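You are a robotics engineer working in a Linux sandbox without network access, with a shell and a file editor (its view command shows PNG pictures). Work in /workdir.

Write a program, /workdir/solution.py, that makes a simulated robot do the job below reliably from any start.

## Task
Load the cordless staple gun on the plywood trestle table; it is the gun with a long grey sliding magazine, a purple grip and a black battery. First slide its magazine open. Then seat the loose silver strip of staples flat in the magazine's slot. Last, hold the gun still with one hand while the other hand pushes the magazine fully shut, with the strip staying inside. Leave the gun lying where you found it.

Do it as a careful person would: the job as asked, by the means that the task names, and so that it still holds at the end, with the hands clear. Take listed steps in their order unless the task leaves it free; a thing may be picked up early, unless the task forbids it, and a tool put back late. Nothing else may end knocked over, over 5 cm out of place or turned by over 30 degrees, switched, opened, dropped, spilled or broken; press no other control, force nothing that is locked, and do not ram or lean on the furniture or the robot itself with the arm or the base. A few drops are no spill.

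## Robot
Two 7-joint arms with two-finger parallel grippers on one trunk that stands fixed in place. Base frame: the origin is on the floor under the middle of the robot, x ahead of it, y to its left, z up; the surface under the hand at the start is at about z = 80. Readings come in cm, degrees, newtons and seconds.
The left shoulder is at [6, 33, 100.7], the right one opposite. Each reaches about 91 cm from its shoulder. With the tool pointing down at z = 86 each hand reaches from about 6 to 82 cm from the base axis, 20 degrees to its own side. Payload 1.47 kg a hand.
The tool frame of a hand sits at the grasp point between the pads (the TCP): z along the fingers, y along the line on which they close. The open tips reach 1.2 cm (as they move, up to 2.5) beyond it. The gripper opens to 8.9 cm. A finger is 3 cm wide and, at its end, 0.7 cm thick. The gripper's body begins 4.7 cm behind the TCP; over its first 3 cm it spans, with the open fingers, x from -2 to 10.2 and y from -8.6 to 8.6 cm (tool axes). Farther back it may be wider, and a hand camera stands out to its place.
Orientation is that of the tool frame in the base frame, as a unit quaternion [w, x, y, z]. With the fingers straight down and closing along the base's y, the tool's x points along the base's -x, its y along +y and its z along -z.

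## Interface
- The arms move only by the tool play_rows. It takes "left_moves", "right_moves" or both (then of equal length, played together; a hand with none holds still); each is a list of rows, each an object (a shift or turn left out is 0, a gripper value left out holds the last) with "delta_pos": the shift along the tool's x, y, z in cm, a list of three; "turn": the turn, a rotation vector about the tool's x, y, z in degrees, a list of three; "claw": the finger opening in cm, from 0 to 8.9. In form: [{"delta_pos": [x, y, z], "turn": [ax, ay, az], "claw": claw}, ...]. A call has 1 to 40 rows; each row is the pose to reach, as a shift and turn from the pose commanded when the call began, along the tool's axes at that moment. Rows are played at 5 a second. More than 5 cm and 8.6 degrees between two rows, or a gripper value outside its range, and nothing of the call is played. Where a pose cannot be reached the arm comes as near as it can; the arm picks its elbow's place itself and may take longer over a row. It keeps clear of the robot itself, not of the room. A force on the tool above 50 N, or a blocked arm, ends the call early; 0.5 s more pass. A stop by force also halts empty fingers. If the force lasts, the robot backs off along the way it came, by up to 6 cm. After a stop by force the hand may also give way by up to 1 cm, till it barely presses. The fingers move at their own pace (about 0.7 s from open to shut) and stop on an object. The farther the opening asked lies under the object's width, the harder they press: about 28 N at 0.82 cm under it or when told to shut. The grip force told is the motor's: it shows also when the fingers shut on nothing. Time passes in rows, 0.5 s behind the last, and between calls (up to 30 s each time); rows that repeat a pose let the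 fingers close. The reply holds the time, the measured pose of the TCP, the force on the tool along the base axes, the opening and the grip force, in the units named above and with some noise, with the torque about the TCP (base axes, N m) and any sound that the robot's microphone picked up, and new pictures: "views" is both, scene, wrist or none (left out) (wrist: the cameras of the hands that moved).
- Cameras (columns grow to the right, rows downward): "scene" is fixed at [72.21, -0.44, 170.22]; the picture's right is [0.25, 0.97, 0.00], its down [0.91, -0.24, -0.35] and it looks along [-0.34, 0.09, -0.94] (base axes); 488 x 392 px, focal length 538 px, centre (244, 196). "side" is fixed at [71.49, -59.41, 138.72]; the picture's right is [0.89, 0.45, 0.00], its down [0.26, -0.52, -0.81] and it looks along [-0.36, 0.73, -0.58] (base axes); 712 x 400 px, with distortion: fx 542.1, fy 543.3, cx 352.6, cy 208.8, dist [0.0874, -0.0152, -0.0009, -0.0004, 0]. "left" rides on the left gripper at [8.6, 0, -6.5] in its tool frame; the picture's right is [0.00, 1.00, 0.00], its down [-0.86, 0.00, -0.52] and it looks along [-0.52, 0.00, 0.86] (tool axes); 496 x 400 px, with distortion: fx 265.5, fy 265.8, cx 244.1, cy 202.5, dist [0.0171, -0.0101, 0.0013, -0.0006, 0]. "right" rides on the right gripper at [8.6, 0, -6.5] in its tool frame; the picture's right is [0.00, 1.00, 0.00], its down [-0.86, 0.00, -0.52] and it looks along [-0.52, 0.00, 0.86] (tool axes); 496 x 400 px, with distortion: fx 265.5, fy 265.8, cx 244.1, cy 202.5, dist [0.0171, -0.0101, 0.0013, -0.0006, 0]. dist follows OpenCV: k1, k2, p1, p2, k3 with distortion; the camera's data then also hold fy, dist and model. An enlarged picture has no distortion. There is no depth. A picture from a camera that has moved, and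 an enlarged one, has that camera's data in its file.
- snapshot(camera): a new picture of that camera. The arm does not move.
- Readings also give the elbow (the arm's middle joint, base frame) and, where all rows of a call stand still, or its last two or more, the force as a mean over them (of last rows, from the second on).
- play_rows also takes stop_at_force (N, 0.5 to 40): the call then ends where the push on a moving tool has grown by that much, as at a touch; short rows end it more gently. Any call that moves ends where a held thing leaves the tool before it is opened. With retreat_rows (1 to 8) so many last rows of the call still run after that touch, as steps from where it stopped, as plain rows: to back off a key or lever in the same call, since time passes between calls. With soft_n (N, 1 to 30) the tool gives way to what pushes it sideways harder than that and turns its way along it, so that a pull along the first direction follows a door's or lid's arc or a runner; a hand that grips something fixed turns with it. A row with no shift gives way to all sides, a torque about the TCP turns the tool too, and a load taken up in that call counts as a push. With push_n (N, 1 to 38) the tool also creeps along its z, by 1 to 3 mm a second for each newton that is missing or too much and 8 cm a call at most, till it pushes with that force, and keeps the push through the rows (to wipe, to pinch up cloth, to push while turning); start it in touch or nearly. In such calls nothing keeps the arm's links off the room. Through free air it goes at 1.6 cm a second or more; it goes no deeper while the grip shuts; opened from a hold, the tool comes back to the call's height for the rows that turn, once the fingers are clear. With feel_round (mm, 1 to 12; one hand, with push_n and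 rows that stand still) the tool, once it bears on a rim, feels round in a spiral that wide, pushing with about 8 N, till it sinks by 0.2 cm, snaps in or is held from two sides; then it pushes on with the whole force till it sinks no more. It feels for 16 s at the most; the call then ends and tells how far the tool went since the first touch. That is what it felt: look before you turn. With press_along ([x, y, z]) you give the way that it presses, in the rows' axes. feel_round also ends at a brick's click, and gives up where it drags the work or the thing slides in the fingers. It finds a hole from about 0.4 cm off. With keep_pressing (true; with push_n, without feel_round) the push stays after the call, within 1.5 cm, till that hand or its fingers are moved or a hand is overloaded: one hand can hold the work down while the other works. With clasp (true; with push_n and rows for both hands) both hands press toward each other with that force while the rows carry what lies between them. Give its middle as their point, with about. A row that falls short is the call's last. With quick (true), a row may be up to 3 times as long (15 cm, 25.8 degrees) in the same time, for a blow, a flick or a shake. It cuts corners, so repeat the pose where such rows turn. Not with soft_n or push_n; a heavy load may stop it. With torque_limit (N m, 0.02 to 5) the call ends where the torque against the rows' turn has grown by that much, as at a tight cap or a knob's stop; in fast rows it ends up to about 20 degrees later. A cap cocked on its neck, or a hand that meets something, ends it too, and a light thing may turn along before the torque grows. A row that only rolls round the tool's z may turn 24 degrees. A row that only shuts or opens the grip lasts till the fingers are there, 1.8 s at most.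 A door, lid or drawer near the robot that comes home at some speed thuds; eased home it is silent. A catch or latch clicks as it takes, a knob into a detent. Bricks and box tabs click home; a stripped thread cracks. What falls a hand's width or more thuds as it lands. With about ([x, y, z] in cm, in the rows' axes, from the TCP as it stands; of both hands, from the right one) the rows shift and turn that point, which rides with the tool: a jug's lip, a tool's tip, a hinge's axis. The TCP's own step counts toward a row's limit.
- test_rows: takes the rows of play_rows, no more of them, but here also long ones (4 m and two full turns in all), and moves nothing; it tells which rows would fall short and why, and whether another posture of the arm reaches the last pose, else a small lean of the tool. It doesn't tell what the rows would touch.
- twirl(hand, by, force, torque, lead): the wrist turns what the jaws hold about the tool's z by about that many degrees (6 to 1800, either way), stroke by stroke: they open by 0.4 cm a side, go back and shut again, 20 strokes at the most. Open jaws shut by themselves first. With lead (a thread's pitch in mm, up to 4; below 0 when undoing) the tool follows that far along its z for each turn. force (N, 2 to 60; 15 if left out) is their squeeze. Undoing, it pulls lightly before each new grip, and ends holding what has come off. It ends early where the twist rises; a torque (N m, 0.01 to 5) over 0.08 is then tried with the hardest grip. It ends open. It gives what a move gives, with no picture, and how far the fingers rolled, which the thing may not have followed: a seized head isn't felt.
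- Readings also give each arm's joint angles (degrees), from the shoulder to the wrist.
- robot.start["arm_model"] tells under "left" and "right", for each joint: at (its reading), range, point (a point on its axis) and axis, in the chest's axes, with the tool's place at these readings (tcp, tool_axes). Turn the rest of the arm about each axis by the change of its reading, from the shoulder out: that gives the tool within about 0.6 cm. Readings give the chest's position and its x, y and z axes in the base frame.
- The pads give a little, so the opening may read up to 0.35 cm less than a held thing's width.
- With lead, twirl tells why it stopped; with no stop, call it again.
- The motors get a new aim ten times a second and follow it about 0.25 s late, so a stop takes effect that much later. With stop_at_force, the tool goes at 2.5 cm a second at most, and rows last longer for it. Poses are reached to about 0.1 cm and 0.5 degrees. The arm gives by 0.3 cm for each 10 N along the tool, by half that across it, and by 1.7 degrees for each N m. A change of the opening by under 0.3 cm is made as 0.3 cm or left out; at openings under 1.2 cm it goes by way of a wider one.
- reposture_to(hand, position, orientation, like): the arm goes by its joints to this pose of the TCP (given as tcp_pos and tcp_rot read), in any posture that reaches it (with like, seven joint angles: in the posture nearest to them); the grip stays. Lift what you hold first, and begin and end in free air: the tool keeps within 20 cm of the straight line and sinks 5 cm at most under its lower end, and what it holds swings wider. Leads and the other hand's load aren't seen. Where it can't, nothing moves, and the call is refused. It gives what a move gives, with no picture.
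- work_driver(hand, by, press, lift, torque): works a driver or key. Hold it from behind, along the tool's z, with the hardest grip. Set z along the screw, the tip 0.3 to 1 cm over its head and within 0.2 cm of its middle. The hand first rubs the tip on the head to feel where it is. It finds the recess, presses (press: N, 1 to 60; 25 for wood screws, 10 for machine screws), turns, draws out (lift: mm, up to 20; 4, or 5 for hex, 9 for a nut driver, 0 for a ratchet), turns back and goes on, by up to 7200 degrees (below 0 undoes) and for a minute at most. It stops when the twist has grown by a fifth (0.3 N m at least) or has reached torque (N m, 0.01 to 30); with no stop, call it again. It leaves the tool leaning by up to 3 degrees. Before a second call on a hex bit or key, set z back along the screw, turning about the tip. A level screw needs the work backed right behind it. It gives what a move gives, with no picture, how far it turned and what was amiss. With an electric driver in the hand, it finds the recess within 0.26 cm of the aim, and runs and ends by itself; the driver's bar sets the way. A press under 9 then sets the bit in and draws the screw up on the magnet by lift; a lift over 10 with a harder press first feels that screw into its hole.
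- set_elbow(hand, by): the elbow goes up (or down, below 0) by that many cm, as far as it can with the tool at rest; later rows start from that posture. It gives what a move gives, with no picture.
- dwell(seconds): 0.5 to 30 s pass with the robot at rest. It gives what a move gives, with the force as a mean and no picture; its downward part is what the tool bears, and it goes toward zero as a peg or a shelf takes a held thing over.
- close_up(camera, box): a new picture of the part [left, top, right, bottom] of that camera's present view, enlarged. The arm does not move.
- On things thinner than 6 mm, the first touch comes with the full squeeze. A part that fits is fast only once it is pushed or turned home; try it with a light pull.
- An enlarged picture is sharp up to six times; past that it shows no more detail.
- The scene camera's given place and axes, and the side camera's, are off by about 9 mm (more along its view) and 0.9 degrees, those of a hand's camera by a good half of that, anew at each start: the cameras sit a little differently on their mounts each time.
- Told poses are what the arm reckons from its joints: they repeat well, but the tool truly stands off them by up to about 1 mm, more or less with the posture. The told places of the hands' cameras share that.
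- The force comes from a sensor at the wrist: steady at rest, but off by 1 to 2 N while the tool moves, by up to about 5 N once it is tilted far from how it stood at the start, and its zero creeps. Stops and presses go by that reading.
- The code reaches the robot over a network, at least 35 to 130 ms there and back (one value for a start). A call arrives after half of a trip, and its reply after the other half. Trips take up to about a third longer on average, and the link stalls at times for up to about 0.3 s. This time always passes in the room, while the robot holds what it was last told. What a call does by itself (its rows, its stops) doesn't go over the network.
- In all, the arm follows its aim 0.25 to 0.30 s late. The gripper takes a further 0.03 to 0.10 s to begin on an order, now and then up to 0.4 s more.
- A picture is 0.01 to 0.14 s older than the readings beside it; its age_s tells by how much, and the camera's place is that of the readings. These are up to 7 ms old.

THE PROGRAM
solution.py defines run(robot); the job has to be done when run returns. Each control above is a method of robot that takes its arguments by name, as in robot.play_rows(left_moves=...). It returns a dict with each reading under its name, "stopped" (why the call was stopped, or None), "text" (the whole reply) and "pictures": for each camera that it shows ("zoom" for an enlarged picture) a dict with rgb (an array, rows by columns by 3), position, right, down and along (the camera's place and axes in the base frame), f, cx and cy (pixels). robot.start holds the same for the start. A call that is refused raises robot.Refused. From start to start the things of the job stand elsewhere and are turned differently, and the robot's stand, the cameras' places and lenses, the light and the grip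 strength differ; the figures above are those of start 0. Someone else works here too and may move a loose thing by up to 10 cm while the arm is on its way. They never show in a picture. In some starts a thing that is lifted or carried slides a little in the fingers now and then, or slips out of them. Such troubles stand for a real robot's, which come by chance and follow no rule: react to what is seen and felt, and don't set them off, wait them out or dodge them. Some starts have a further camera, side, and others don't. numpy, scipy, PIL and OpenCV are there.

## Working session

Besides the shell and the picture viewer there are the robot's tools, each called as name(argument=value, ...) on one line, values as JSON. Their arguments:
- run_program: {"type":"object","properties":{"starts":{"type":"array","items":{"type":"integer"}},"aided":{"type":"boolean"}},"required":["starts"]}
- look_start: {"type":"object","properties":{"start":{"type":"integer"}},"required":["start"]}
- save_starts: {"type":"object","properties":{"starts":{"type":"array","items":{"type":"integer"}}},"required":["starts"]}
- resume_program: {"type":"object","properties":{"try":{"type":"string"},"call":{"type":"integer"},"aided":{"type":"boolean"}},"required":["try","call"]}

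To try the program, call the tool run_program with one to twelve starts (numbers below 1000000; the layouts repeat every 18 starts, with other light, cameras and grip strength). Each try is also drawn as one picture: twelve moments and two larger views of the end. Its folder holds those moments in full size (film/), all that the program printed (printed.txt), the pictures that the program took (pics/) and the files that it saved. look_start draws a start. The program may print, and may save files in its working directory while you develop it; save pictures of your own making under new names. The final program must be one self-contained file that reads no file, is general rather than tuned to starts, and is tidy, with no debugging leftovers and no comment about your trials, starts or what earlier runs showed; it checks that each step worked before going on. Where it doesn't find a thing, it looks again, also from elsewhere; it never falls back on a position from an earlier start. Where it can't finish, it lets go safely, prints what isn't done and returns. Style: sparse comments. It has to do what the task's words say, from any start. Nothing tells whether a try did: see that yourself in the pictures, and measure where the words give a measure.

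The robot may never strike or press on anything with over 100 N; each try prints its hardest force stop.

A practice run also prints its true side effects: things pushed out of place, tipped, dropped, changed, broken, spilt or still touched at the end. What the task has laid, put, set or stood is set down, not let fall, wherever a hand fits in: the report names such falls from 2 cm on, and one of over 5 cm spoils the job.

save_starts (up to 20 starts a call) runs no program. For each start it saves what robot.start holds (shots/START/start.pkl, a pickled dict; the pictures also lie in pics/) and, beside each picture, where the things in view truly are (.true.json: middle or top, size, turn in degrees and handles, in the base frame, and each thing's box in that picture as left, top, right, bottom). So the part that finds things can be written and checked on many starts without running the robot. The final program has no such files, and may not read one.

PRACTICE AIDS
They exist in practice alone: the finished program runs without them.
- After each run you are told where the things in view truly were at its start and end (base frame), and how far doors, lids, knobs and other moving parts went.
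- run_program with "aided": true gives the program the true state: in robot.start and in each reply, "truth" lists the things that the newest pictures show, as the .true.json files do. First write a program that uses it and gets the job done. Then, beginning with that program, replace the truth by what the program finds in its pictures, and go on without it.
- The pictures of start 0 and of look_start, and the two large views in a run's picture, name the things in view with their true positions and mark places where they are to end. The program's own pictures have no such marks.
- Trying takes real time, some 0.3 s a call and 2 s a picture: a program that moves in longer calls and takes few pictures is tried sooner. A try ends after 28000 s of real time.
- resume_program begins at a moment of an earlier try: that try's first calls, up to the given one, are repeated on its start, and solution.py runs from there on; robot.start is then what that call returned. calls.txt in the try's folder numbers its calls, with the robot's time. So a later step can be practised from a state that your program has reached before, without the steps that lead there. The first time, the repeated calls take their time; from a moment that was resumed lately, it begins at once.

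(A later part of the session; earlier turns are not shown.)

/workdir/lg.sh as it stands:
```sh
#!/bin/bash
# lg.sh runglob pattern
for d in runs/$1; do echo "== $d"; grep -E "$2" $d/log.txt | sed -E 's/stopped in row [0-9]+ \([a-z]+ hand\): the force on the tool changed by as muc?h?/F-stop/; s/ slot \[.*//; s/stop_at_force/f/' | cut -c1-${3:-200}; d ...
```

run_program(starts=[18,19,20,21,22,23], aided=true)

```text
start 18: the program ran to its end; ended at 143 s after 81 calls; force stops 0; side effects: none; picture: runs/024_start18/film.png
truly, at the start (base frame, cm): staple gun magazine middle [52.9, -5.7, 83.3], slid to 0.0 (shut 0.0, open 11.0); staple strip middle [62.7, 20.3, 80.4], turned 5.0 degrees; staple gun magazine top [52.9, -7.5, 82.5], turned 90.0 degrees; staple gun middle [47.2, -9.6, 82.6], turned -180.0 degrees; staple gun trigger middle [44.0, -12.0, 82.2], slid to -0.0 (shut 0.0, open 0.7); stapler safety nose middle [56.3, -18.2, 82.6], slid to -0.0 (shut 0.0, open 0.8); staple gun battery release catch middle [41.1, 4.4, 85.2], turned to -0.0 degrees (shut 0.0, open 10.0); seam roller wheel middle [40.0, 33.0, 81.9], turned to 0.0 degrees (shut 0.0, open 360.0); staple gun battery middle [41.1, 3.4, 82.6], turned -180.0 degrees; blue underlay piece middle [67.0, -9.0, 81.9], turned 90.0 degrees; plywood subfloor panel middle [67.0, -9.0, 80.9], turned 90.0 degrees; blistered cork panel middle [55.0, 45.0, 80.7], turned 90.0 degrees; seam roller middle [37.9, 46.3, 81.5], turned 90.0 degrees
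truly, at the end (base frame, cm): staple gun magazine middle [52.9, -5.9, 83.3], slid to 0.0 (shut 0.0, open 11.0); staple strip middle [52.9, -7.7, 83.1], turned -89.0 degrees; staple gun magazine top [52.9, -7.7, 82.5], turned 91.0 degrees; staple gun middle [47.2, -9.9, 82.6], turned -179.0 degrees; staple gun trigger middle [44.0, -12.3, 82.2], slid to -0.0 (shut 0.0, open 0.7); staple gun battery release catch middle [41.0, 4.1, 85.2], turned to -0.0 degrees (shut 0.0, open 10.0); staple gun battery middle [41.0, 3.1, 82.6], turned -179.0 degrees; stapler safety nose middle [56.3, -18.4, 82.6], slid to -0.0 (shut 0.0, open 0.8); blue underlay piece middle [67.0, -9.0, 81.9], turned 90.0 degrees; plywood subfloor panel middle [67.0, -9.0, 80.9], turned 90.0 degrees; damp pine board middle [83.0, -7.0, 80.9], turned 90.0 degrees
truly, parts that move: staple gun magazine slides from 0 (shut) to 110 (open) mm: 0 at the start, 0 to 110 on the way, 0 at the end; staple gun trigger slides from 0 (shut) to 7 (open) mm: -0 at the start, -0 to -0 on the way, -0 at the end; stapler safety nose slides from 0 (shut) to 8 (open) mm: -0 at the start, -0 to -0 on the way, -0 at the end; staple gun battery release catch turns from 0 (shut) to 10 (open) degrees: -0 at the start, -0 to -0 on the way, -0 at the end; seam roller wheel turns from 0 (shut) to 360 (open) degrees: 0 at the start, 0 to 0 on the way, 0 at the end
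The gun is loaded and shut.

start 19: the program ran to its end; ended at 135 s after 79 calls; force stops 0; side effects: none; picture: runs/024_start19/film.png
truly, at the start (base frame, cm): staple gun magazine middle [47.9, -15.7, 83.3], slid to 0.0 (shut 0.0, open 11.0); staple strip middle [54.2, 10.5, 80.4], turned -69.0 degrees; staple gun magazine top [47.9, -17.5, 82.5], turned 90.0 degrees; staple gun middle [42.2, -19.6, 82.6], turned -180.0 degrees; staple gun trigger middle [39.0, -22.0, 82.2], slid to -0.0 (shut 0.0, open 0.7); stapler safety nose middle [51.3, -28.2, 82.6], slid to -0.0 (shut 0.0, open 0.8); staple gun battery release catch middle [36.1, -5.6, 85.2], turned to -0.0 degrees (shut 0.0, open 10.0); staple gun battery middle [36.1, -6.6, 82.6], turned -180.0 degrees; blue underlay piece middle [62.0, -19.0, 81.9], turned 90.0 degrees; plywood subfloor panel middle [62.0, -19.0, 80.9], turned 90.0 degrees; seam roller wheel middle [35.0, 23.0, 81.9], turned to 0.0 degrees (shut 0.0, open 360.0); blistered cork panel middle [50.0, 35.0, 80.7], turned 90.0 degrees; damp pine board middle [78.0, -17.0, 80.9], turned 90.0 degrees; seam roller middle [32.9, 36.3, 81.5], turned 90.0 degrees
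truly, at the end (base frame, cm): staple gun magazine middle [47.7, -15.6, 83.3], slid to 0.0 (shut 0.0, open 11.0); staple strip middle [47.8, -17.4, 83.1], turned -89.0 degrees; staple gun magazine top [47.7, -17.3, 82.5], turned 91.0 degrees; staple gun middle [42.0, -19.6, 82.6], turned -179.0 degrees; staple gun trigger middle [38.9, -22.0, 82.2], slid to -0.0 (shut 0.0, open 0.7); staple gun battery release catch middle [35.8, -5.6, 85.2], turned to -0.0 degrees (shut 0.0, open 10.0); staple gun battery middle [35.8, -6.6, 82.6], turned -179.0 degrees; stapler safety nose middle [51.3, -28.0, 82.6], slid to -0.0 (shut 0.0, open 0.8); blue underlay piece middle [62.0, -19.0, 81.9], turned 90.0 degrees; plywood subfloor panel middle [62.0, -19.0, 80.9], turned 90.0 degrees; damp pine board middle [78.0, -17.0, 80.9], turned 90.0 degrees
truly, parts that move: staple gun magazine slides from 0 (shut) to 110 (open) mm: 0 at the start, 0 to 110 on the way, 0 at the end; staple gun trigger slides from 0 (shut) to 7 (open) mm: -0 at the start, -0 to -0 on the way, -0 at the end; stapler safety nose slides from 0 (shut) to 8 (open) mm: -0 at the start, -0 to -0 on the way, -0 at the end; staple gun battery release catch turns from 0 (shut) to 10 (open) degrees: -0 at the start, -0 to -0 on the way, -0 at the end; seam roller wheel turns from 0 (shut) to 360 (open) degrees: 0 at the start, 0 to 0 on the way, 0 at the end
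The gun is loaded and shut.

start 20: the program ran to its end; ended at 138 s after 80 calls; force stops 0; side effects: none; picture: runs/024_start20/film.png
truly, at the start (base frame, cm): staple gun magazine middle [52.9, -10.7, 83.3], slid to 0.0 (shut 0.0, open 11.0); staple strip middle [56.9, 12.7, 80.4], turned 45.0 degrees; staple gun magazine top [52.9, -12.5, 82.5], turned 90.0 degrees; staple gun middle [47.1, -14.7, 82.6], turned 180.0 degrees; seam roller wheel middle [40.0, 28.0, 81.9], turned to 0.0 degrees (shut 0.0, open 360.0); staple gun battery release catch middle [41.1, -0.6, 85.2], turned to -0.0 degrees (shut 0.0, open 10.0); staple gun battery middle [41.1, -1.6, 82.6], turned 180.0 degrees; staple gun trigger middle [44.0, -17.0, 82.2], slid to -0.0 (shut 0.0, open 0.7); blistered cork panel middle [55.0, 40.0, 80.7], turned 90.0 degrees; stapler safety nose middle [56.2, -23.3, 82.6], slid to -0.0 (shut 0.0, open 0.8); seam roller middle [37.9, 41.3, 81.5], turned 90.0 degrees; bare baseboard piece middle [72.9, 35.0, 80.6], turned 90.0 degrees; blue underlay piece middle [67.0, -14.0, 81.9], turned 90.0 degrees; plywood subfloor panel middle [67.0, -14.0, 80.9], turned 90.0 degrees
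truly, at the end (base frame, cm): staple gun magazine middle [52.9, -10.7, 83.3], slid to 0.0 (shut 0.0, open 11.0); staple strip middle [52.9, -12.5, 83.1], turned 90.0 degrees; staple gun magazine top [52.9, -12.5, 82.5], turned 90.0 degrees; staple gun middle [47.1, -14.7, 82.6], turned -180.0 degrees; staple gun trigger middle [44.0, -17.0, 82.2], slid to -0.0 (shut 0.0, open 0.7); staple gun battery release catch middle [41.0, -0.6, 85.2], turned to -0.0 degrees (shut 0.0, open 10.0); staple gun battery middle [41.0, -1.6, 82.6], turned -180.0 degrees; stapler safety nose middle [56.3, -23.2, 82.6], slid to -0.0 (shut 0.0, open 0.8); blue underlay piece middle [67.0, -14.0, 81.9], turned 90.0 degrees; plywood subfloor panel middle [67.0, -14.0, 80.9], turned 90.0 degrees; damp pine board middle [83.0, -12.0, 80.9], turned 90.0 degrees
truly, parts that move: staple gun magazine slides from 0 (shut) to 110 (open) mm: 0 at the start, 0 to 110 on the way, 0 at the end; seam roller wheel turns from 0 (shut) to 360 (open) degrees: 0 at the start, 0 to 0 on the way, 0 at the end; staple gun battery release catch turns from 0 (shut) to 10 (open) degrees: -0 at the start, -0 to -0 on the way, -0 at the end; staple gun trigger slides from 0 (shut) to 7 (open) mm: -0 at the start, -0 to -0 on the way, -0 at the end; stapler safety nose slides from 0 (shut) to 8 (open) mm: -0 at the start, -0 to -0 on the way, -0 at the end
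The gun is loaded and shut.

start 21: the program ran to its end; ended at 139 s after 79 calls; force stops 0; side effects: none; picture: runs/024_start21/film.png
truly, at the start (base frame, cm): staple gun magazine middle [52.9, -5.7, 83.3], slid to 0.0 (shut 0.0, open 11.0); staple strip middle [33.7, 8.1, 80.4], turned 105.0 degrees; staple gun magazine top [52.9, -7.5, 82.5], turned 90.0 degrees; staple gun middle [47.2, -9.6, 82.6], turned -180.0 degrees; staple gun trigger middle [44.0, -12.0, 82.2], slid to -0.0 (shut 0.0, open 0.7); staple gun battery release catch middle [41.1, 4.4, 85.2], turned to -0.0 degrees (shut 0.0, open 10.0); stapler safety nose middle [56.3, -18.2, 82.6], slid to -0.0 (shut 0.0, open 0.8); staple gun battery middle [41.1, 3.4, 82.6], turned -180.0 degrees; seam roller wheel middle [40.0, 33.0, 81.9], turned to 0.0 degrees (shut 0.0, open 360.0); blue underlay piece middle [67.0, -9.0, 81.9], turned 90.0 degrees; plywood subfloor panel middle [67.0, -9.0, 80.9], turned 90.0 degrees; blistered cork panel middle [55.0, 45.0, 80.7], turned 90.0 degrees; seam roller middle [37.9, 46.3, 81.5], turned 90.0 degrees
truly, at the end (base frame, cm): staple gun magazine middle [52.8, -5.8, 83.3], slid to 0.0 (shut 0.0, open 11.0); staple strip middle [52.8, -7.7, 83.1], turned 91.0 degrees; staple gun magazine top [52.8, -7.6, 82.5], turned 91.0 degrees; staple gun middle [47.1, -9.8, 82.6], turned -179.0 degrees; staple gun trigger middle [44.0, -12.2, 82.2], slid to -0.0 (shut 0.0, open 0.7); staple gun battery release catch middle [40.8, 4.2, 85.2], turned to -0.0 degrees (shut 0.0, open 10.0); staple gun battery middle [40.9, 3.2, 82.6], turned -179.0 degrees; stapler safety nose middle [56.3, -18.3, 82.6], slid to -0.0 (shut 0.0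, open 0.8); blue underlay piece middle [67.0, -9.0, 81.9], turned 90.0 degrees; plywood subfloor panel middle [67.0, -9.0, 80.9], turned 90.0 degrees; damp pine board middle [83.0, -7.0, 80.9], turned 90.0 degrees
truly, parts that move: staple gun magazine slides from 0 (shut) to 110 (open) mm: 0 at the start, 0 to 110 on the way, 0 at the end; staple gun trigger slides from 0 (shut) to 7 (open) mm: -0 at the start, -0 to -0 on the way, -0 at the end; staple gun battery release catch turns from 0 (shut) to 10 (open) degrees: -0 at the start, -0 to -0 on the way, -0 at the end; stapler safety nose slides from 0 (shut) to 8 (open) mm: -0 at the start, -0 to -0 on the way, -0 at the end; seam roller wheel turns from 0 (shut) to 360 (open) degrees: 0 at the start, 0 to 0 on the way, 0 at the end
The gun is loaded and shut.

start 22: the program ran to its end; ended at 137 s after 79 calls; force stops 0; side effects: none; picture: runs/024_start22/film.png
truly, at the start (base frame, cm): staple gun magazine middle [47.9, -5.7, 83.3], slid to 0.0 (shut 0.0, open 11.0); staple strip middle [52.5, 18.8, 80.4], turned -78.0 degrees; staple gun magazine top [47.9, -7.5, 82.5], turned 90.0 degrees; staple gun middle [42.1, -9.7, 82.6], turned 180.0 degrees; staple gun battery release catch middle [36.1, 4.4, 85.2], turned to -0.0 degrees (shut 0.0, open 10.0); staple gun battery middle [36.1, 3.4, 82.6], turned 180.0 degrees; staple gun trigger middle [39.0, -12.0, 82.2], slid to -0.0 (shut 0.0, open 0.7); seam roller wheel middle [35.0, 33.0, 81.9], turned to 0.0 degrees (shut 0.0, open 360.0); stapler safety nose middle [51.2, -18.3, 82.6], slid to -0.0 (shut 0.0, open 0.8); blue underlay piece middle [62.0, -9.0, 81.9], turned 90.0 degrees; plywood subfloor panel middle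 [62.0, -9.0, 80.9], turned 90.0 degrees; blistered cork panel middle [50.0, 45.0, 80.7], turned 90.0 degrees; seam roller middle [32.9, 46.3, 81.5], turned 90.0 degrees
truly, at the end (base frame, cm): staple gun magazine middle [47.8, -5.8, 83.3], slid to 0.0 (shut 0.0, open 11.0); staple strip middle [47.9, -7.6, 83.1], turned -90.0 degrees; staple gun magazine top [47.8, -7.5, 82.5], turned 90.0 degrees; staple gun middle [42.1, -9.7, 82.6], turned -180.0 degrees; staple gun trigger middle [39.0, -12.1, 82.2], slid to -0.0 (shut 0.0, open 0.7); staple gun battery release catch middle [35.9, 4.3, 85.2], turned to -0.0 degrees (shut 0.0, open 10.0); staple gun battery middle [35.9, 3.3, 82.6], turned -180.0 degrees; stapler safety nose middle [51.3, -18.2, 82.6], slid to -0.0 (shut 0.0, open 0.8); blue underlay piece middle [62.0, -9.0, 81.9], turned 90.0 degrees; plywood subfloor panel middle [62.0, -9.0, 80.9], turned 90.0 degrees; damp pine board middle [78.0, -7.0, 80.9], turned 90.0 degrees
truly, parts that move: staple gun magazine slides from 0 (shut) to 110 (open) mm: 0 at the start, 0 to 110 on the way, 0 at the end; staple gun battery release catch turns from 0 (shut) to 10 (open) degrees: -0 at the start, -0 to -0 on the way, -0 at the end; staple gun trigger slides from 0 (shut) to 7 (open) mm: -0 at the start, -0 to -0 on the way, -0 at the end; seam roller wheel turns from 0 (shut) to 360 (open) degrees: 0 at the start, 0 to 0 on the way, 0 at the end; stapler safety nose slides from 0 (shut) to 8 (open) mm: -0 at the start, -0 to -0 on the way, -0 at the end
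The gun is loaded and shut.

start 23: the program ran to its end; ended at 137 s after 79 calls; force stops 0; side effects: none; picture: runs/024_start23/film.png
truly, at the start (base frame, cm): staple gun magazine middle [57.9, -10.7, 83.3], slid to 0.0 (shut 0.0, open 11.0); staple strip middle [51.8, 12.2, 80.4], turned 79.0 degrees; staple gun magazine top [57.9, -12.5, 82.5], turned 90.0 degrees; staple gun middle [52.2, -14.6, 82.6], turned -180.0 degrees; seam roller wheel middle [45.0, 28.0, 81.9], turned to 0.0 degrees (shut 0.0, open 360.0); staple gun battery release catch middle [46.1, -0.6, 85.2], turned to -0.0 degrees (shut 0.0, open 10.0); staple gun battery middle [46.1, -1.6, 82.6], turned -180.0 degrees; staple gun trigger middle [49.0, -17.0, 82.2], slid to -0.0 (shut 0.0, open 0.7); seam roller middle [42.9, 41.3, 81.5], turned 90.0 degrees; blistered cork panel middle [60.0, 40.0, 80.7], turned 90.0 degrees; stapler safety nose middle [61.3, -23.2, 82.6], slid to -0.0 (shut 0.0, open 0.8)
truly, at the end (base frame, cm): staple gun magazine middle [57.8, -10.7, 83.3], slid to 0.0 (shut 0.0, open 11.0); staple strip middle [58.0, -12.5, 83.1], turned 90.0 degrees; staple gun magazine top [57.8, -12.4, 82.5], turned 90.0 degrees; staple gun middle [52.1, -14.6, 82.6], turned -180.0 degrees; staple gun trigger middle [49.0, -17.0, 82.2], slid to -0.0 (shut 0.0, open 0.7); staple gun battery release catch middle [45.9, -0.6, 85.2], turned to -0.0 degrees (shut 0.0, open 10.0); staple gun battery middle [45.9, -1.6, 82.6], turned -180.0 degrees; stapler safety nose middle [61.2, -23.2, 82.6], slid to -0.0 (shut 0.0, open 0.8); blue underlay piece middle [72.0, -14.0, 81.9], turned 90.0 degrees; plywood subfloor panel middle [72.0, -14.0, 80.9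], turned 90.0 degrees; damp pine board middle [88.0, -12.0, 80.9], turned 90.0 degrees
truly, parts that move: staple gun magazine slides from 0 (shut) to 110 (open) mm: 0 at the start, 0 to 110 on the way, 0 at the end; seam roller wheel turns from 0 (shut) to 360 (open) degrees: 0 at the start, 0 to 0 on the way, 0 at the end; staple gun battery release catch turns from 0 (shut) to 10 (open) degrees: -0 at the start, -0 to -0 on the way, -0 at the end; staple gun trigger slides from 0 (shut) to 7 (open) mm: -0 at the start, -0 to -0 on the way, -0 at the end; stapler safety nose slides from 0 (shut) to 8 (open) mm: -0 at the start, -0 to -0 on the way, -0 at the end
The gun is loaded and shut.
```

```bash
cd /workdir && ./lg.sh '024*' 'look_into_slot|feel_slot|##|fit check_hold|click' 130 | cut -c1-130 | sed -E 's/ T strip.*//'
```

```text
== runs/024_start18
  fit check_hold (P[57.9, 3.34, 82.83]y91p2.4, 0.88)
t94.2 look_into_slot (1.12, 0.57, -1.00)
t105.3 feel_slot 0.71
t130.2 left {'f': 15} [53.12, -2.2, 87.17] F [1.3, 10.7, 0.2] gap 1.68 None ['heard: click'] 
t141.6 look_into_slot (1.07, 0.51, -1.00)
## The gun is loaded and shut.
== runs/024_start19
  fit check_hold (P[52.71, -6.48, 82.69]y91p0.8, 0.79)
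t87.0 look_into_slot (0.94, 0.57, -1.00)
t98.3 feel_slot 0.73
t122.9 left {'f': 15} [47.98, -11.91, 87.19] F [-0.1, 12.5, 1.9] gap 1.73 None ['heard: click'] 
t133.6 look_into_slot (0.89, -0.57, 1.00)
## The gun is loaded and shut.
== runs/024_start20
  fit check_hold (P[57.84, -1.27, 83.0]y90p-1.7, 0.88)
t89.1 look_into_slot (1.23, -0.53, 1.00)
t100.4 feel_slot 0.73
t125.1 left {'f': 15} [53.04, -6.93, 87.32] F [0.7, 10.5, 1.2] gap 1.77 None ['heard: click'] 
t136.7 look_into_slot (1.26, 0.47, -1.00)
## The gun is loaded and shut.
== runs/024_start21
  fit check_hold (P[57.9, 3.43, 82.77]y91p0.5, 0.90)
t88.8 look_into_slot (1.17, 0.52, -1.00)
t99.7 feel_slot 0.71
t125.5 left {'f': 15} [53.07, -1.97, 87.12] F [1.4, 11.0, 0.6] gap 1.68 None ['heard: click'] 
t137.0 look_into_slot (1.25, -0.60, 1.00)
## The gun is loaded and shut.
== runs/024_start22
  fit check_hold (P[52.81, 3.65, 82.78]y90p-0.6, 0.86)
t87.0 look_into_slot (1.03, 0.54, -1.00)
t98.3 feel_slot 0.74
t123.8 left {'f': 15} [48.0, -2.06, 87.1] F [1.5, 11.7, -0.4] gap 1.76 None ['heard: click'] 
t135.2 look_into_slot (1.16, 0.60, -1.00)
## The gun is loaded and shut.
== runs/024_start23
  fit check_hold (P[63.06, -1.21, 82.86]y91p-0.4, 0.88)
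t88.0 look_into_slot (1.20, -0.45, 1.00)
t98.8 feel_slot 0.76
t124.0 left {'f': 15} [58.15, -6.91, 87.24] F [0.1, 11.5, 1.7] gap 1.68 None ['heard: click'] 
t135.1 look_into_slot (1.07, -0.46, 1.00)
## The gun is loaded and shut.
```

run_program(starts=[24,25,26,27,28,29], aided=true)

```text
start 24: the program ran to its end; ended at 155 s after 92 calls; force stops 0; side effects: none; picture: runs/025_start24/film.png
truly, at the start (base frame, cm): staple gun magazine middle [47.9, -15.7, 83.3], slid to 0.0 (shut 0.0, open 11.0); staple strip middle [29.8, 15.6, 80.4], turned -77.0 degrees; staple gun magazine top [47.9, -17.5, 82.5], turned 90.0 degrees; staple gun middle [42.2, -19.6, 82.6], turned -180.0 degrees; seam roller wheel middle [35.0, 23.0, 81.9], turned to 0.0 degrees (shut 0.0, open 360.0); staple gun battery release catch middle [36.1, -5.6, 85.2], turned to -0.0 degrees (shut 0.0, open 10.0); staple gun trigger middle [39.0, -22.0, 82.2], slid to -0.0 (shut 0.0, open 0.7); staple gun battery middle [36.1, -6.6, 82.6], turned -180.0 degrees; stapler safety nose middle [51.3, -28.2, 82.6], slid to -0.0 (shut 0.0, open 0.8); blistered cork panel middle [50.0, 35.0, 80.7], turned 90.0 degrees; blue underlay piece middle [62.0, -19.0, 81.9], turned 90.0 degrees; seam roller middle [32.9, 36.3, 81.5], turned 90.0 degrees; plywood subfloor panel middle [62.0, -19.0, 80.9], turned 90.0 degrees; bare baseboard piece middle [67.9, 30.0, 80.6], turned 90.0 degrees
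truly, at the end (base frame, cm): staple gun magazine middle [47.8, -15.6, 83.3], slid to 0.0 (shut 0.0, open 11.0); staple strip middle [47.9, -17.3, 83.1], turned -89.0 degrees; staple gun magazine top [47.8, -17.3, 82.5], turned 91.0 degrees; staple gun middle [42.1, -19.5, 82.6], turned -179.0 degrees; staple gun trigger middle [38.9, -21.9, 82.2], slid to -0.0 (shut 0.0, open 0.7); staple gun battery release catch middle [35.8, -5.5, 85.2], turned to -0.0 degrees (shut 0.0, open 10.0); staple gun battery middle [35.9, -6.5, 82.6], turned -179.0 degrees; stapler safety nose middle [51.3, -28.0, 82.6], slid to -0.0 (shut 0.0, open 0.8); blue underlay piece middle [62.0, -19.0, 81.9], turned 90.0 degrees; plywood subfloor panel middle [62.0, -19.0, 80.9], turned 90.0 degrees; damp pine board middle [78.0, -17.0, 80.9], turned 90.0 degrees
truly, parts that move: staple gun magazine slides from 0 (shut) to 110 (open) mm: 0 at the start, 0 to 110 on the way, 0 at the end; seam roller wheel turns from 0 (shut) to 360 (open) degrees: 0 at the start, 0 to 0 on the way, 0 at the end; staple gun battery release catch turns from 0 (shut) to 10 (open) degrees: -0 at the start, -0 to -0 on the way, -0 at the end; staple gun trigger slides from 0 (shut) to 7 (open) mm: -0 at the start, -0 to -0 on the way, -0 at the end; stapler safety nose slides from 0 (shut) to 8 (open) mm: -0 at the start, -0 to -0 on the way, -0 at the end
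Setback: the strip is no longer where it was
The gun is loaded and shut.

start 25: the program ran to its end; ended at 134 s after 79 calls; force stops 0; side effects: none; picture: runs/025_start25/film.png
truly, at the start (base frame, cm): staple gun magazine middle [52.9, -15.7, 83.3], slid to 0.0 (shut 0.0, open 11.0); staple strip middle [37.1, 15.7, 80.4], turned 165.0 degrees; staple gun magazine top [52.9, -17.5, 82.5], turned 90.0 degrees; staple gun middle [47.2, -19.6, 82.6], turned -180.0 degrees; staple gun trigger middle [44.0, -22.0, 82.2], slid to -0.0 (shut 0.0, open 0.7); staple gun battery release catch middle [41.1, -5.6, 85.2], turned to -0.0 degrees (shut 0.0, open 10.0); seam roller wheel middle [40.0, 23.0, 81.9], turned to 0.0 degrees (shut 0.0, open 360.0); staple gun battery middle [41.1, -6.6, 82.6], turned -180.0 degrees; stapler safety nose middle [56.3, -28.2, 82.6], slid to -0.0 (shut 0.0, open 0.8); blistered cork panel middle [55.0, 35.0, 80.7], turned 90.0 degrees; blue underlay piece middle [67.0, -19.0, 81.9], turned 90.0 degrees; plywood subfloor panel middle [67.0, -19.0, 80.9], turned 90.0 degrees; seam roller middle [37.9, 36.3, 81.5], turned 90.0 degrees; bare baseboard piece middle [72.9, 30.0, 80.6], turned 90.0 degrees
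truly, at the end (base frame, cm): staple gun magazine middle [52.7, -15.7, 83.3], slid to 0.0 (shut 0.0, open 11.0); staple strip middle [52.7, -17.7, 83.1], turned 91.0 degrees; staple gun magazine top [52.7, -17.5, 82.5], turned 90.0 degrees; staple gun middle [47.0, -19.7, 82.6], turned -180.0 degrees; staple gun trigger middle [43.9, -22.1, 82.2], slid to -0.0 (shut 0.0, open 0.7); staple gun battery release catch middle [40.8, -5.7, 85.2], turned to -0.0 degrees (shut 0.0, open 10.0); staple gun battery middle [40.8, -6.7, 82.6], turned -180.0 degrees; stapler safety nose middle [56.2, -28.2, 82.6], slid to -0.0 (shut 0.0, open 0.8); blue underlay piece middle [67.0, -19.0, 81.9], turned 90.0 degrees; plywood subfloor panel middle [67.0, -19.0, 80.9], turned 90.0 degrees; damp pine board middle [83.0, -17.0, 80.9], turned 90.0 degrees
truly, parts that move: staple gun magazine slides from 0 (shut) to 110 (open) mm: 0 at the start, 0 to 110 on the way, 0 at the end; staple gun trigger slides from 0 (shut) to 7 (open) mm: -0 at the start, -0 to -0 on the way, -0 at the end; staple gun battery release catch turns from 0 (shut) to 10 (open) degrees: -0 at the start, -0 to -0 on the way, -0 at the end; seam roller wheel turns from 0 (shut) to 360 (open) degrees: 0 at the start, 0 to 0 on the way, 0 at the end; stapler safety nose slides from 0 (shut) to 8 (open) mm: -0 at the start, -0 to -0 on the way, -0 at the end
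The gun is loaded and shut.

start 26: the program ran to its end; ended at 229 s after 180 calls; force stops 0; side effects: none; picture: runs/025_start26/film.png
truly, at the start (base frame, cm): staple gun magazine middle [47.9, -15.7, 83.3], slid to 0.0 (shut 0.0, open 11.0); staple strip middle [41.7, 9.0, 80.4], turned 46.0 degrees; staple gun magazine top [47.9, -17.5, 82.5], turned 90.0 degrees; staple gun middle [42.2, -19.6, 82.6], turned -180.0 degrees; staple gun trigger middle [39.0, -22.0, 82.2], slid to -0.0 (shut 0.0, open 0.7); stapler safety nose middle [51.3, -28.2, 82.6], slid to -0.0 (shut 0.0, open 0.8); staple gun battery release catch middle [36.1, -5.6, 85.2], turned to -0.0 degrees (shut 0.0, open 10.0); staple gun battery middle [36.1, -6.6, 82.6], turned -180.0 degrees; seam roller wheel middle [35.0, 23.0, 81.9], turned to 0.0 degrees (shut 0.0, open 360.0); blue underlay piece middle [62.0, -19.0, 81.9], turned 90.0 degrees; plywood subfloor panel middle [62.0, -19.0, 80.9], turned 90.0 degrees; blistered cork panel middle [50.0, 35.0, 80.7], turned 90.0 degrees; seam roller middle [32.9, 36.3, 81.5], turned 90.0 degrees
truly, at the end (base frame, cm): staple gun magazine middle [47.8, -14.8, 83.3], slid to 1.42 (shut 0.0, open 11.0); staple strip middle [48.1, -16.8, 83.1], turned 89.0 degrees; staple gun magazine top [47.8, -16.6, 82.5], turned 90.0 degrees; staple gun middle [42.0, -20.1, 82.6], turned 180.0 degrees; staple gun battery release catch middle [36.1, -6.0, 85.2], turned to -0.0 degrees (shut 0.0, open 10.0); staple gun battery middle [36.1, -7.0, 82.6], turned 180.0 degrees; staple gun trigger middle [38.9, -22.4, 82.2], slid to -0.0 (shut 0.0, open 0.7); blue underlay piece middle [62.0, -19.0, 81.9], turned 90.0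 degrees; stapler safety nose middle [51.1, -28.7, 82.6], slid to -0.0 (shut 0.0, open 0.8); plywood subfloor panel middle [62.0, -19.0, 80.9], turned 90.0 degrees; damp pine board middle [78.0, -17.0, 80.9], turned 90.0 degrees; seam roller wheel middle [35.0, 23.0, 81.9], turned to 0.0 degrees (shut 0.0, open 360.0)
truly, parts that move: staple gun magazine slides from 0 (shut) to 110 (open) mm: 0 at the start, 0 to 110 on the way, 14.2 at the end; staple gun trigger slides from 0 (shut) to 7 (open) mm: -0 at the start, -0 to -0 on the way, -0 at the end; stapler safety nose slides from 0 (shut) to 8 (open) mm: -0 at the start, -0 to -0 on the way, -0 at the end; staple gun battery release catch turns from 0 (shut) to 10 (open) degrees: -0 at the start, -0 to -0 on the way, -0 at the end; seam roller wheel turns from 0 (shut) to 360 (open) degrees: 0 at the start, 0 to 0 on the way, 0 at the end
Setback: the strip is no longer where it was
Setback: the magazine is still 1.5 cm open
Setback: the left hand did not get to [ 47.8 -10.3  88.8]
Setback: the left hand did not get to [ 47.9 -10.4  88.8]
Setback: the left hand did not get to [ 47.9 -10.4  92.3]
Setback: the left hand did not get to [ 47.9 -10.5  92.3]
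Setback: the left hand did not get to [ 47.9 -10.4  92.3]
Setback: the left hand did not get to [ 47.9 -10.5  92.3]
Setback: the left hand did not get to [ 47.9 -10.4  92.3]
Setback: the left hand did not get to [ 47.8 -10.5  92.3]
Setback: the left hand did not get to [ 47.9 -10.4  92.3]
Setback: the left hand did not get to [ 47.9 -10.4  92.3]
Setback: the left hand did not get to [ 47.8 -10.4  92.3]
Setback: the left hand did not get to [ 47.9 -10.5  92.3]
The gun is not loaded and shut: the left hand did not get to [ 47.9 -10.5  92.3].

start 27: the program ran to its end; ended at 137 s after 79 calls; force stops 0; side effects: none; picture: runs/025_start27/film.png
truly, at the start (base frame, cm): staple gun magazine middle [57.9, -5.7, 83.3], slid to 0.0 (shut 0.0, open 11.0); staple strip middle [61.3, 15.1, 80.4], turned 125.0 degrees; staple gun magazine top [57.9, -7.5, 82.5], turned 90.0 degrees; staple gun middle [52.2, -9.6, 82.6], turned -180.0 degrees; staple gun trigger middle [49.0, -12.0, 82.2], slid to -0.0 (shut 0.0, open 0.7); stapler safety nose middle [61.3, -18.2, 82.6], slid to -0.0 (shut 0.0, open 0.8); staple gun battery release catch middle [46.1, 4.4, 85.2], turned to -0.0 degrees (shut 0.0, open 10.0); staple gun battery middle [46.1, 3.4, 82.6], turned -180.0 degrees; seam roller wheel middle [45.0, 33.0, 81.9], turned to 0.0 degrees (shut 0.0, open 360.0); blue underlay piece middle [72.0, -9.0, 81.9], turned 90.0 degrees; plywood subfloor panel middle [72.0, -9.0, 80.9], turned 90.0 degrees
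truly, at the end (base frame, cm): staple gun magazine middle [57.8, -5.7, 83.3], slid to 0.0 (shut 0.0, open 11.0); staple strip middle [58.0, -7.5, 83.1], turned 91.0 degrees; staple gun magazine top [57.9, -7.4, 82.5], turned 91.0 degrees; staple gun middle [52.1, -9.6, 82.6], turned -179.0 degrees; staple gun trigger middle [49.0, -12.0, 82.2], slid to -0.0 (shut 0.0, open 0.7); staple gun battery release catch middle [45.9, 4.4, 85.2], turned to -0.0 degrees (shut 0.0, open 10.0); staple gun battery middle [45.9, 3.4, 82.6], turned -179.0 degrees; stapler safety nose middle [61.4, -18.1, 82.6], slid to -0.0 (shut 0.0, open 0.8); blue underlay piece middle [72.0, -9.0, 81.9], turned 90.0 degrees; plywood subfloor panel middle [72.0, -9.0, 80.9], turned 90.0 degrees; damp pine board middle [88.0, -7.0, 80.9], turned 90.0 degrees
truly, parts that move: staple gun magazine slides from 0 (shut) to 110 (open) mm: 0 at the start, 0 to 110 on the way, 0 at the end; staple gun trigger slides from 0 (shut) to 7 (open) mm: -0 at the start, -0 to -0 on the way, -0 at the end; stapler safety nose slides from 0 (shut) to 8 (open) mm: -0 at the start, -0 to -0 on the way, -0 at the end; staple gun battery release catch turns from 0 (shut) to 10 (open) degrees: -0 at the start, -0 to -0 on the way, -0 at the end; seam roller wheel turns from 0 (shut) to 360 (open) degrees: 0 at the start, 0 to 0 on the way, 0 at the end
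The gun is loaded and shut.

start 28: the program ran to its end; ended at 129 s after 79 calls; force stops 0; side effects: none; picture: runs/025_start28/film.png
truly, at the start (base frame, cm): staple gun magazine middle [52.9, -15.7, 83.3], slid to 0.0 (shut 0.0, open 11.0); staple strip middle [57.4, 13.8, 80.4], turned -32.0 degrees; staple gun magazine top [52.9, -17.5, 82.5], turned 90.0 degrees; staple gun middle [47.2, -19.6, 82.6], turned -180.0 degrees; staple gun trigger middle [44.0, -22.0, 82.2], slid to -0.0 (shut 0.0, open 0.7); staple gun battery release catch middle [41.1, -5.6, 85.2], turned to -0.0 degrees (shut 0.0, open 10.0); staple gun battery middle [41.1, -6.6, 82.6], turned -180.0 degrees; seam roller wheel middle [40.0, 23.0, 81.9], turned to 0.0 degrees (shut 0.0, open 360.0); stapler safety nose middle [56.3, -28.2, 82.6], slid to -0.0 (shut 0.0, open 0.8); blue underlay piece middle [67.0, -19.0, 81.9], turned 90.0 degrees; plywood subfloor panel middle [67.0, -19.0, 80.9], turned 90.0 degrees; seam roller middle [37.9, 36.3, 81.5], turned 90.0 degrees; blistered cork panel middle [55.0, 35.0, 80.7], turned 90.0 degrees
truly, at the end (base frame, cm): staple gun magazine middle [52.9, -15.9, 83.3], slid to 0.0 (shut 0.0, open 11.0); staple strip middle [53.0, -17.8, 83.1], turned -90.0 degrees; staple gun magazine top [52.9, -17.7, 82.5], turned 90.0 degrees; staple gun middle [47.1, -19.8, 82.6], turned -180.0 degrees; staple gun trigger middle [44.0, -22.2, 82.2], slid to -0.0 (shut 0.0, open 0.7); staple gun battery release catch middle [41.0, -5.8, 85.2], turned to -0.0 degrees (shut 0.0, open 10.0); staple gun battery middle [41.0, -6.8, 82.6], turned -180.0 degrees; stapler safety nose middle [56.3, -28.4, 82.6], slid to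 -0.0 (shut 0.0, open 0.8); blue underlay piece middle [67.0, -19.0, 81.9], turned 90.0 degrees; plywood subfloor panel middle [67.0, -19.0, 80.9], turned 90.0 degrees; damp pine board middle [83.0, -17.0, 80.9], turned 90.0 degrees
truly, parts that move: staple gun magazine slides from 0 (shut) to 110 (open) mm: 0 at the start, 0 to 110 on the way, 0 at the end; staple gun trigger slides from 0 (shut) to 7 (open) mm: -0 at the start, -0 to -0 on the way, -0 at the end; staple gun battery release catch turns from 0 (shut) to 10 (open) degrees: -0 at the start, -0 to -0 on the way, -0 at the end; seam roller wheel turns from 0 (shut) to 360 (open) degrees: 0 at the start, 0 to 0 on the way, 0 at the end; stapler safety nose slides from 0 (shut) to 8 (open) mm: -0 at the start, -0 to -0 on the way, -0 at the end
The gun is loaded and shut.

start 29: the program ran to its end; ended at 144 s after 79 calls; force stops 0; side effects: none; picture: runs/025_start29/film.png
truly, at the start (base frame, cm): staple gun magazine middle [57.9, -5.7, 83.3], slid to 0.0 (shut 0.0, open 11.0); staple strip middle [64.4, 23.6, 80.4], turned -95.0 degrees; staple gun magazine top [57.9, -7.5, 82.5], turned 90.0 degrees; staple gun middle [52.2, -9.6, 82.6], turned -180.0 degrees; staple gun battery release catch middle [46.1, 4.4, 85.2], turned to -0.0 degrees (shut 0.0, open 10.0); staple gun trigger middle [49.0, -12.0, 82.2], slid to -0.0 (shut 0.0, open 0.7); staple gun battery middle [46.1, 3.4, 82.6], turned -180.0 degrees; seam roller wheel middle [45.0, 33.0, 81.9], turned to 0.0 degrees (shut 0.0, open 360.0); stapler safety nose middle [61.3, -18.2, 82.6], slid to -0.0 (shut 0.0, open 0.8)
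truly, at the end (base frame, cm): staple gun magazine middle [57.8, -5.8, 83.3], slid to 0.0 (shut 0.0, open 11.0); staple strip middle [57.8, -7.7, 83.1], turned -90.0 degrees; staple gun magazine top [57.8, -7.6, 82.5], turned 91.0 degrees; staple gun middle [52.1, -9.8, 82.6], turned -179.0 degrees; staple gun trigger middle [49.0, -12.2, 82.2], slid to -0.0 (shut 0.0, open 0.7); staple gun battery release catch middle [45.9, 4.2, 85.2], turned to -0.0 degrees (shut 0.0, open 10.0); staple gun battery middle [45.9, 3.2, 82.6], turned -179.0 degrees; stapler safety nose middle [61.3, -18.3, 82.6], slid to -0.0 (shut 0.0, open 0.8); blue underlay piece middle [72.0, -9.0, 81.9], turned 90.0 degrees; plywood subfloor panel middle [72.0, -9.0, 80.9], turned 90.0 degrees; damp pine board middle [88.0, -7.0, 80.9], turned 90.0 degrees
truly, parts that move: staple gun magazine slides from 0 (shut) to 110 (open) mm: 0 at the start, 0 to 110 on the way, 0 at the end; staple gun battery release catch turns from 0 (shut) to 10 (open) degrees: -0 at the start, -0 to -0 on the way, -0 at the end; staple gun trigger slides from 0 (shut) to 7 (open) mm: -0 at the start, -0 to -0 on the way, -0 at the end; seam roller wheel turns from 0 (shut) to 360 (open) degrees: 0 at the start, 0 to 0 on the way, 0 at the end; stapler safety nose slides from 0 (shut) to 8 (open) mm: -0 at the start, -0 to -0 on the way, -0 at the end
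The gun is loaded and shut.
```

```bash
cd /workdir && ./lg.sh '025_start26' '.' 190 | sed -n '18,62p'
```

```text
t76.8 spot_strips ((P[32.26, 9.71, 80.36]y46p0.0, 0.78), (P[30.76, 8.22, 80.36]y41p0.0, 0.47), (P[29.5, 6.47, 80.36]y52p0.0, 0.44)) 
t80.3 spot_strips ((P[32.33, 9.73, 80.36]y46p0.0, 0.83), (P[23.83, 6.97, 80.36]y134p0.0, 0.39), (P[23.06, 7.46, 80.36]y150p0.0, 0.26)) 
t80.3 hover_over (P[32.33, 9.73, 80.36]y46p0.0, (46.38, 0.20, 3.00, 9.73)) T strip ([32.4, 9.8, 80.4], 47.0, 0)
  fit confirm_strip (P[32.34, 9.77, 80.36]y47p0.0, 0.84)
t85.2 confirm_strip P[32.34, 9.77, 80.36]y47p0.0 T strip ([32.4, 9.8, 80.4], 47.0, 0)
t88.7 left {'f': 3} [32.86, 10.25, 82.74] F [0.4, 0.0, 0.6] gap 2.95 F-stop [] 
  fit confirm_strip (P[32.35, 9.77, 80.36]y47p0.0, 0.82)
t89.7 confirm_strip P[32.35, 9.77, 80.36]y47p0.0 T strip ([32.4, 9.8, 80.4], 47.0, 0)
t91.5 pick_strip P[0.22, -0.0, 2.51]y180p-12.0 T strip ([32.3, 9.8, 80.4], 47.0, 0)
t96.9 fetch_strip P[0.22, -0.0, 2.51]y180p-12.0 T strip ([53.1, -6.5, 82.7], 90.0, 1)
t96.9 gun_still_there True T strip ([53.0, -6.5, 82.7], 90.0, 1)
  fit check_hold (P[53.02, -6.58, 82.78]y90p0.1, 0.84)
t96.9 check_hold P[0.24, 0.0, 2.56]y180p-12.4 T strip ([53.0, -6.5, 82.7], 90.0, 1)
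t101.9 left {'f': 2.5} [47.88, -6.74, 87.13] F [0.0, 0.0, 0.3] gap 1.08 F-stop [] 
t103.3 seat_strip None T strip ([47.9, -6.5, 83.1], 90.0, 0)
t104.3 left {} [47.89, -6.59, 90.01] F [-0.4, -0.4, -0.2] gap 2.2 None ['left hand out of reach, approached as far as the arm can: row 2 (row 2: joint 1 at its end (1 is at the shoulder); sh
t107.3 left {} [40.01, -12.86, 98.59] F [0.2, -0.2, 0.0] gap 8.89 None ['left hand out of reach, approached as far as the arm can: row 12 (row 12: joint 1 at its end (1 is at the shoulder); 
t107.3 fit_gun (Gun[47.71, -17.56, 79.96, 0.37, 11.04], [0.56, -0.25, -0.26, -0.77, -0.05, 0.59], 0.93) 
t109.0 look_into_slot (0.88, -0.31, 1.00) T strip ([47.9, -6.5, 83.1], 90.0, 0)
t109.0 open_magazine None T strip ([47.9, -6.5, 83.1], 90.0, 0)
t118.6 left {'f': 2} [47.52, -6.59, 85.97] F [0.2, -0.1, 0.2] gap 0.0 F-stop [] 
t119.8 feel_slot 0.75 T strip ([47.9, -6.5, 83.1], 90.0, 0)
t126.2 gun_still_there True T strip ([47.9, -6.5, 83.1], 90.0, 0)
t130.5 fit_gun (Gun[47.73, -17.67, 79.96, 0.2, 10.99], [0.56, -0.25, -0.26, -0.77, -0.05, 0.59], 0.85) 
t130.5 hold_gun None T strip ([48.0, -6.7, 83.1], 90.0, 0)
t140.9 left {'f': 15} [47.76, -10.27, 87.26] F [0.0, 1.1, -0.2] gap 1.51 None ['left hand out of reach, approached as far as the arm can: row 1 (row 1: joint 1 at its end (1 is at the should
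t142.1 left {'f': 27} [47.77, -10.28, 87.26] F [-0.1, 0.6, -0.2] gap 1.51 None ['left hand out of reach, approached as far as the arm can: row 3 (row 3: joint 1 at its end (1 is at the shoul
t143.1 left {'f': 40} [47.84, -10.23, 87.25] F [0.0, 0.3, -0.2] gap 1.48 None ['left hand out of reach, approached as far as the arm can: row 2 (row 2: joint 1 at its end (1 is at the should
t145.4 left {} [48.03, -10.13, 88.19] F [0.2, 0.1, 0.1] gap 2.59 None ['left hand out of reach, approached as far as the arm can: row 1 (row 1: joint 1 at its end (1 is at the shoulder); sho
t150.8 left {} [48.1, -10.07, 89.18] F [0.1, 0.0, -0.2] gap 2.59 None ['left hand out of reach, approached as far as the arm can: row 1 (row 1: joint 1 at its end (1 is at the shoulder); sho
t152.1 left {} [47.22, -10.4, 90.27] F [0.1, 0.2, -0.2] gap 8.89 None ['left hand out of reach, approached as far as the arm can: row 1 (row 1: joint 1 at its end (1 is at the shoulder); sho
t152.1 fit_gun (Gun[47.73, -17.76, 79.96, 0.18, 1.47], [0.56, -0.25, -0.26, -0.77, -0.05, 0.59], 0.74) 
## Setback: the magazine is still 1.5 cm open
t153.0 left {} [47.39, -10.3, 91.18] F [-0.2, 0.2, 0.0] gap 8.89 None ['left hand out of reach, approached as far as the arm can: row 1 (row 1: joint 1 at its end (1 is at the shoulder); sho
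t153.8 left {} [47.5, -10.19, 91.75] F [0.1, -0.3, 0.3] gap 8.89 None ['left hand out of reach, approached as far as the arm can: row 1 (row 1: joint 1 at its end (1 is at the shoulder); sho
t154.6 left {} [46.78, -10.44, 92.59] F [-0.1, -0.1, 0.3] gap 8.89 None ['left hand out of reach, approached as far as the arm can: row 1 (row 1: joint 1 at its end (1 is at the shoulder); s
t154.6 fit_gun (Gun[47.64, -17.89, 79.96, -0.2, 1.57], [0.56, -0.25, -0.26, -0.77, -0.05, 0.59], 0.79) 
t155.5 left {} [46.6, -10.62, 92.47] F [0.0, 0.1, -0.1] gap 5.0 None ['left hand out of reach, approached as far as the arm can: row 1 (row 1: joint 1 at its end (1 is at the shoulder); shor
t155.5 look_into_slot (0.44, -0.48, -1.00) T strip ([48.0, -16.4, 83.1], 90.0, 0)
t156.9 left {} [47.23, -10.29, 92.42] F [-0.1, 0.1, 0.1] gap 3.49 None ['left hand out of reach, approached as far as the arm can: row 1 (row 1: joint 1 at its end (1 is at the shoulder); sh
t159.9 gun_still_there True T strip ([48.0, -16.4, 83.1], 90.0, 0)
t164.4 fit_gun (Gun[47.79, -17.91, 79.96, -0.34, 1.44], [0.56, -0.25, -0.26, -0.77, -0.05, 0.59], 0.62) 
t164.4 hold_gun None T strip ([48.0, -16.6, 83.1], 89.0, 0)
t165.3 left {} [47.47, -10.23, 90.9] F [0.1, 0.0, -0.4] gap 3.49 None ['left hand out of reach, approached as far as the arm can: row 1 (row 1: joint 1 at its end (1 is at the shoulder); sho
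## Setback: the left hand did not get to [ 47.8 -10.3  88.8]
```

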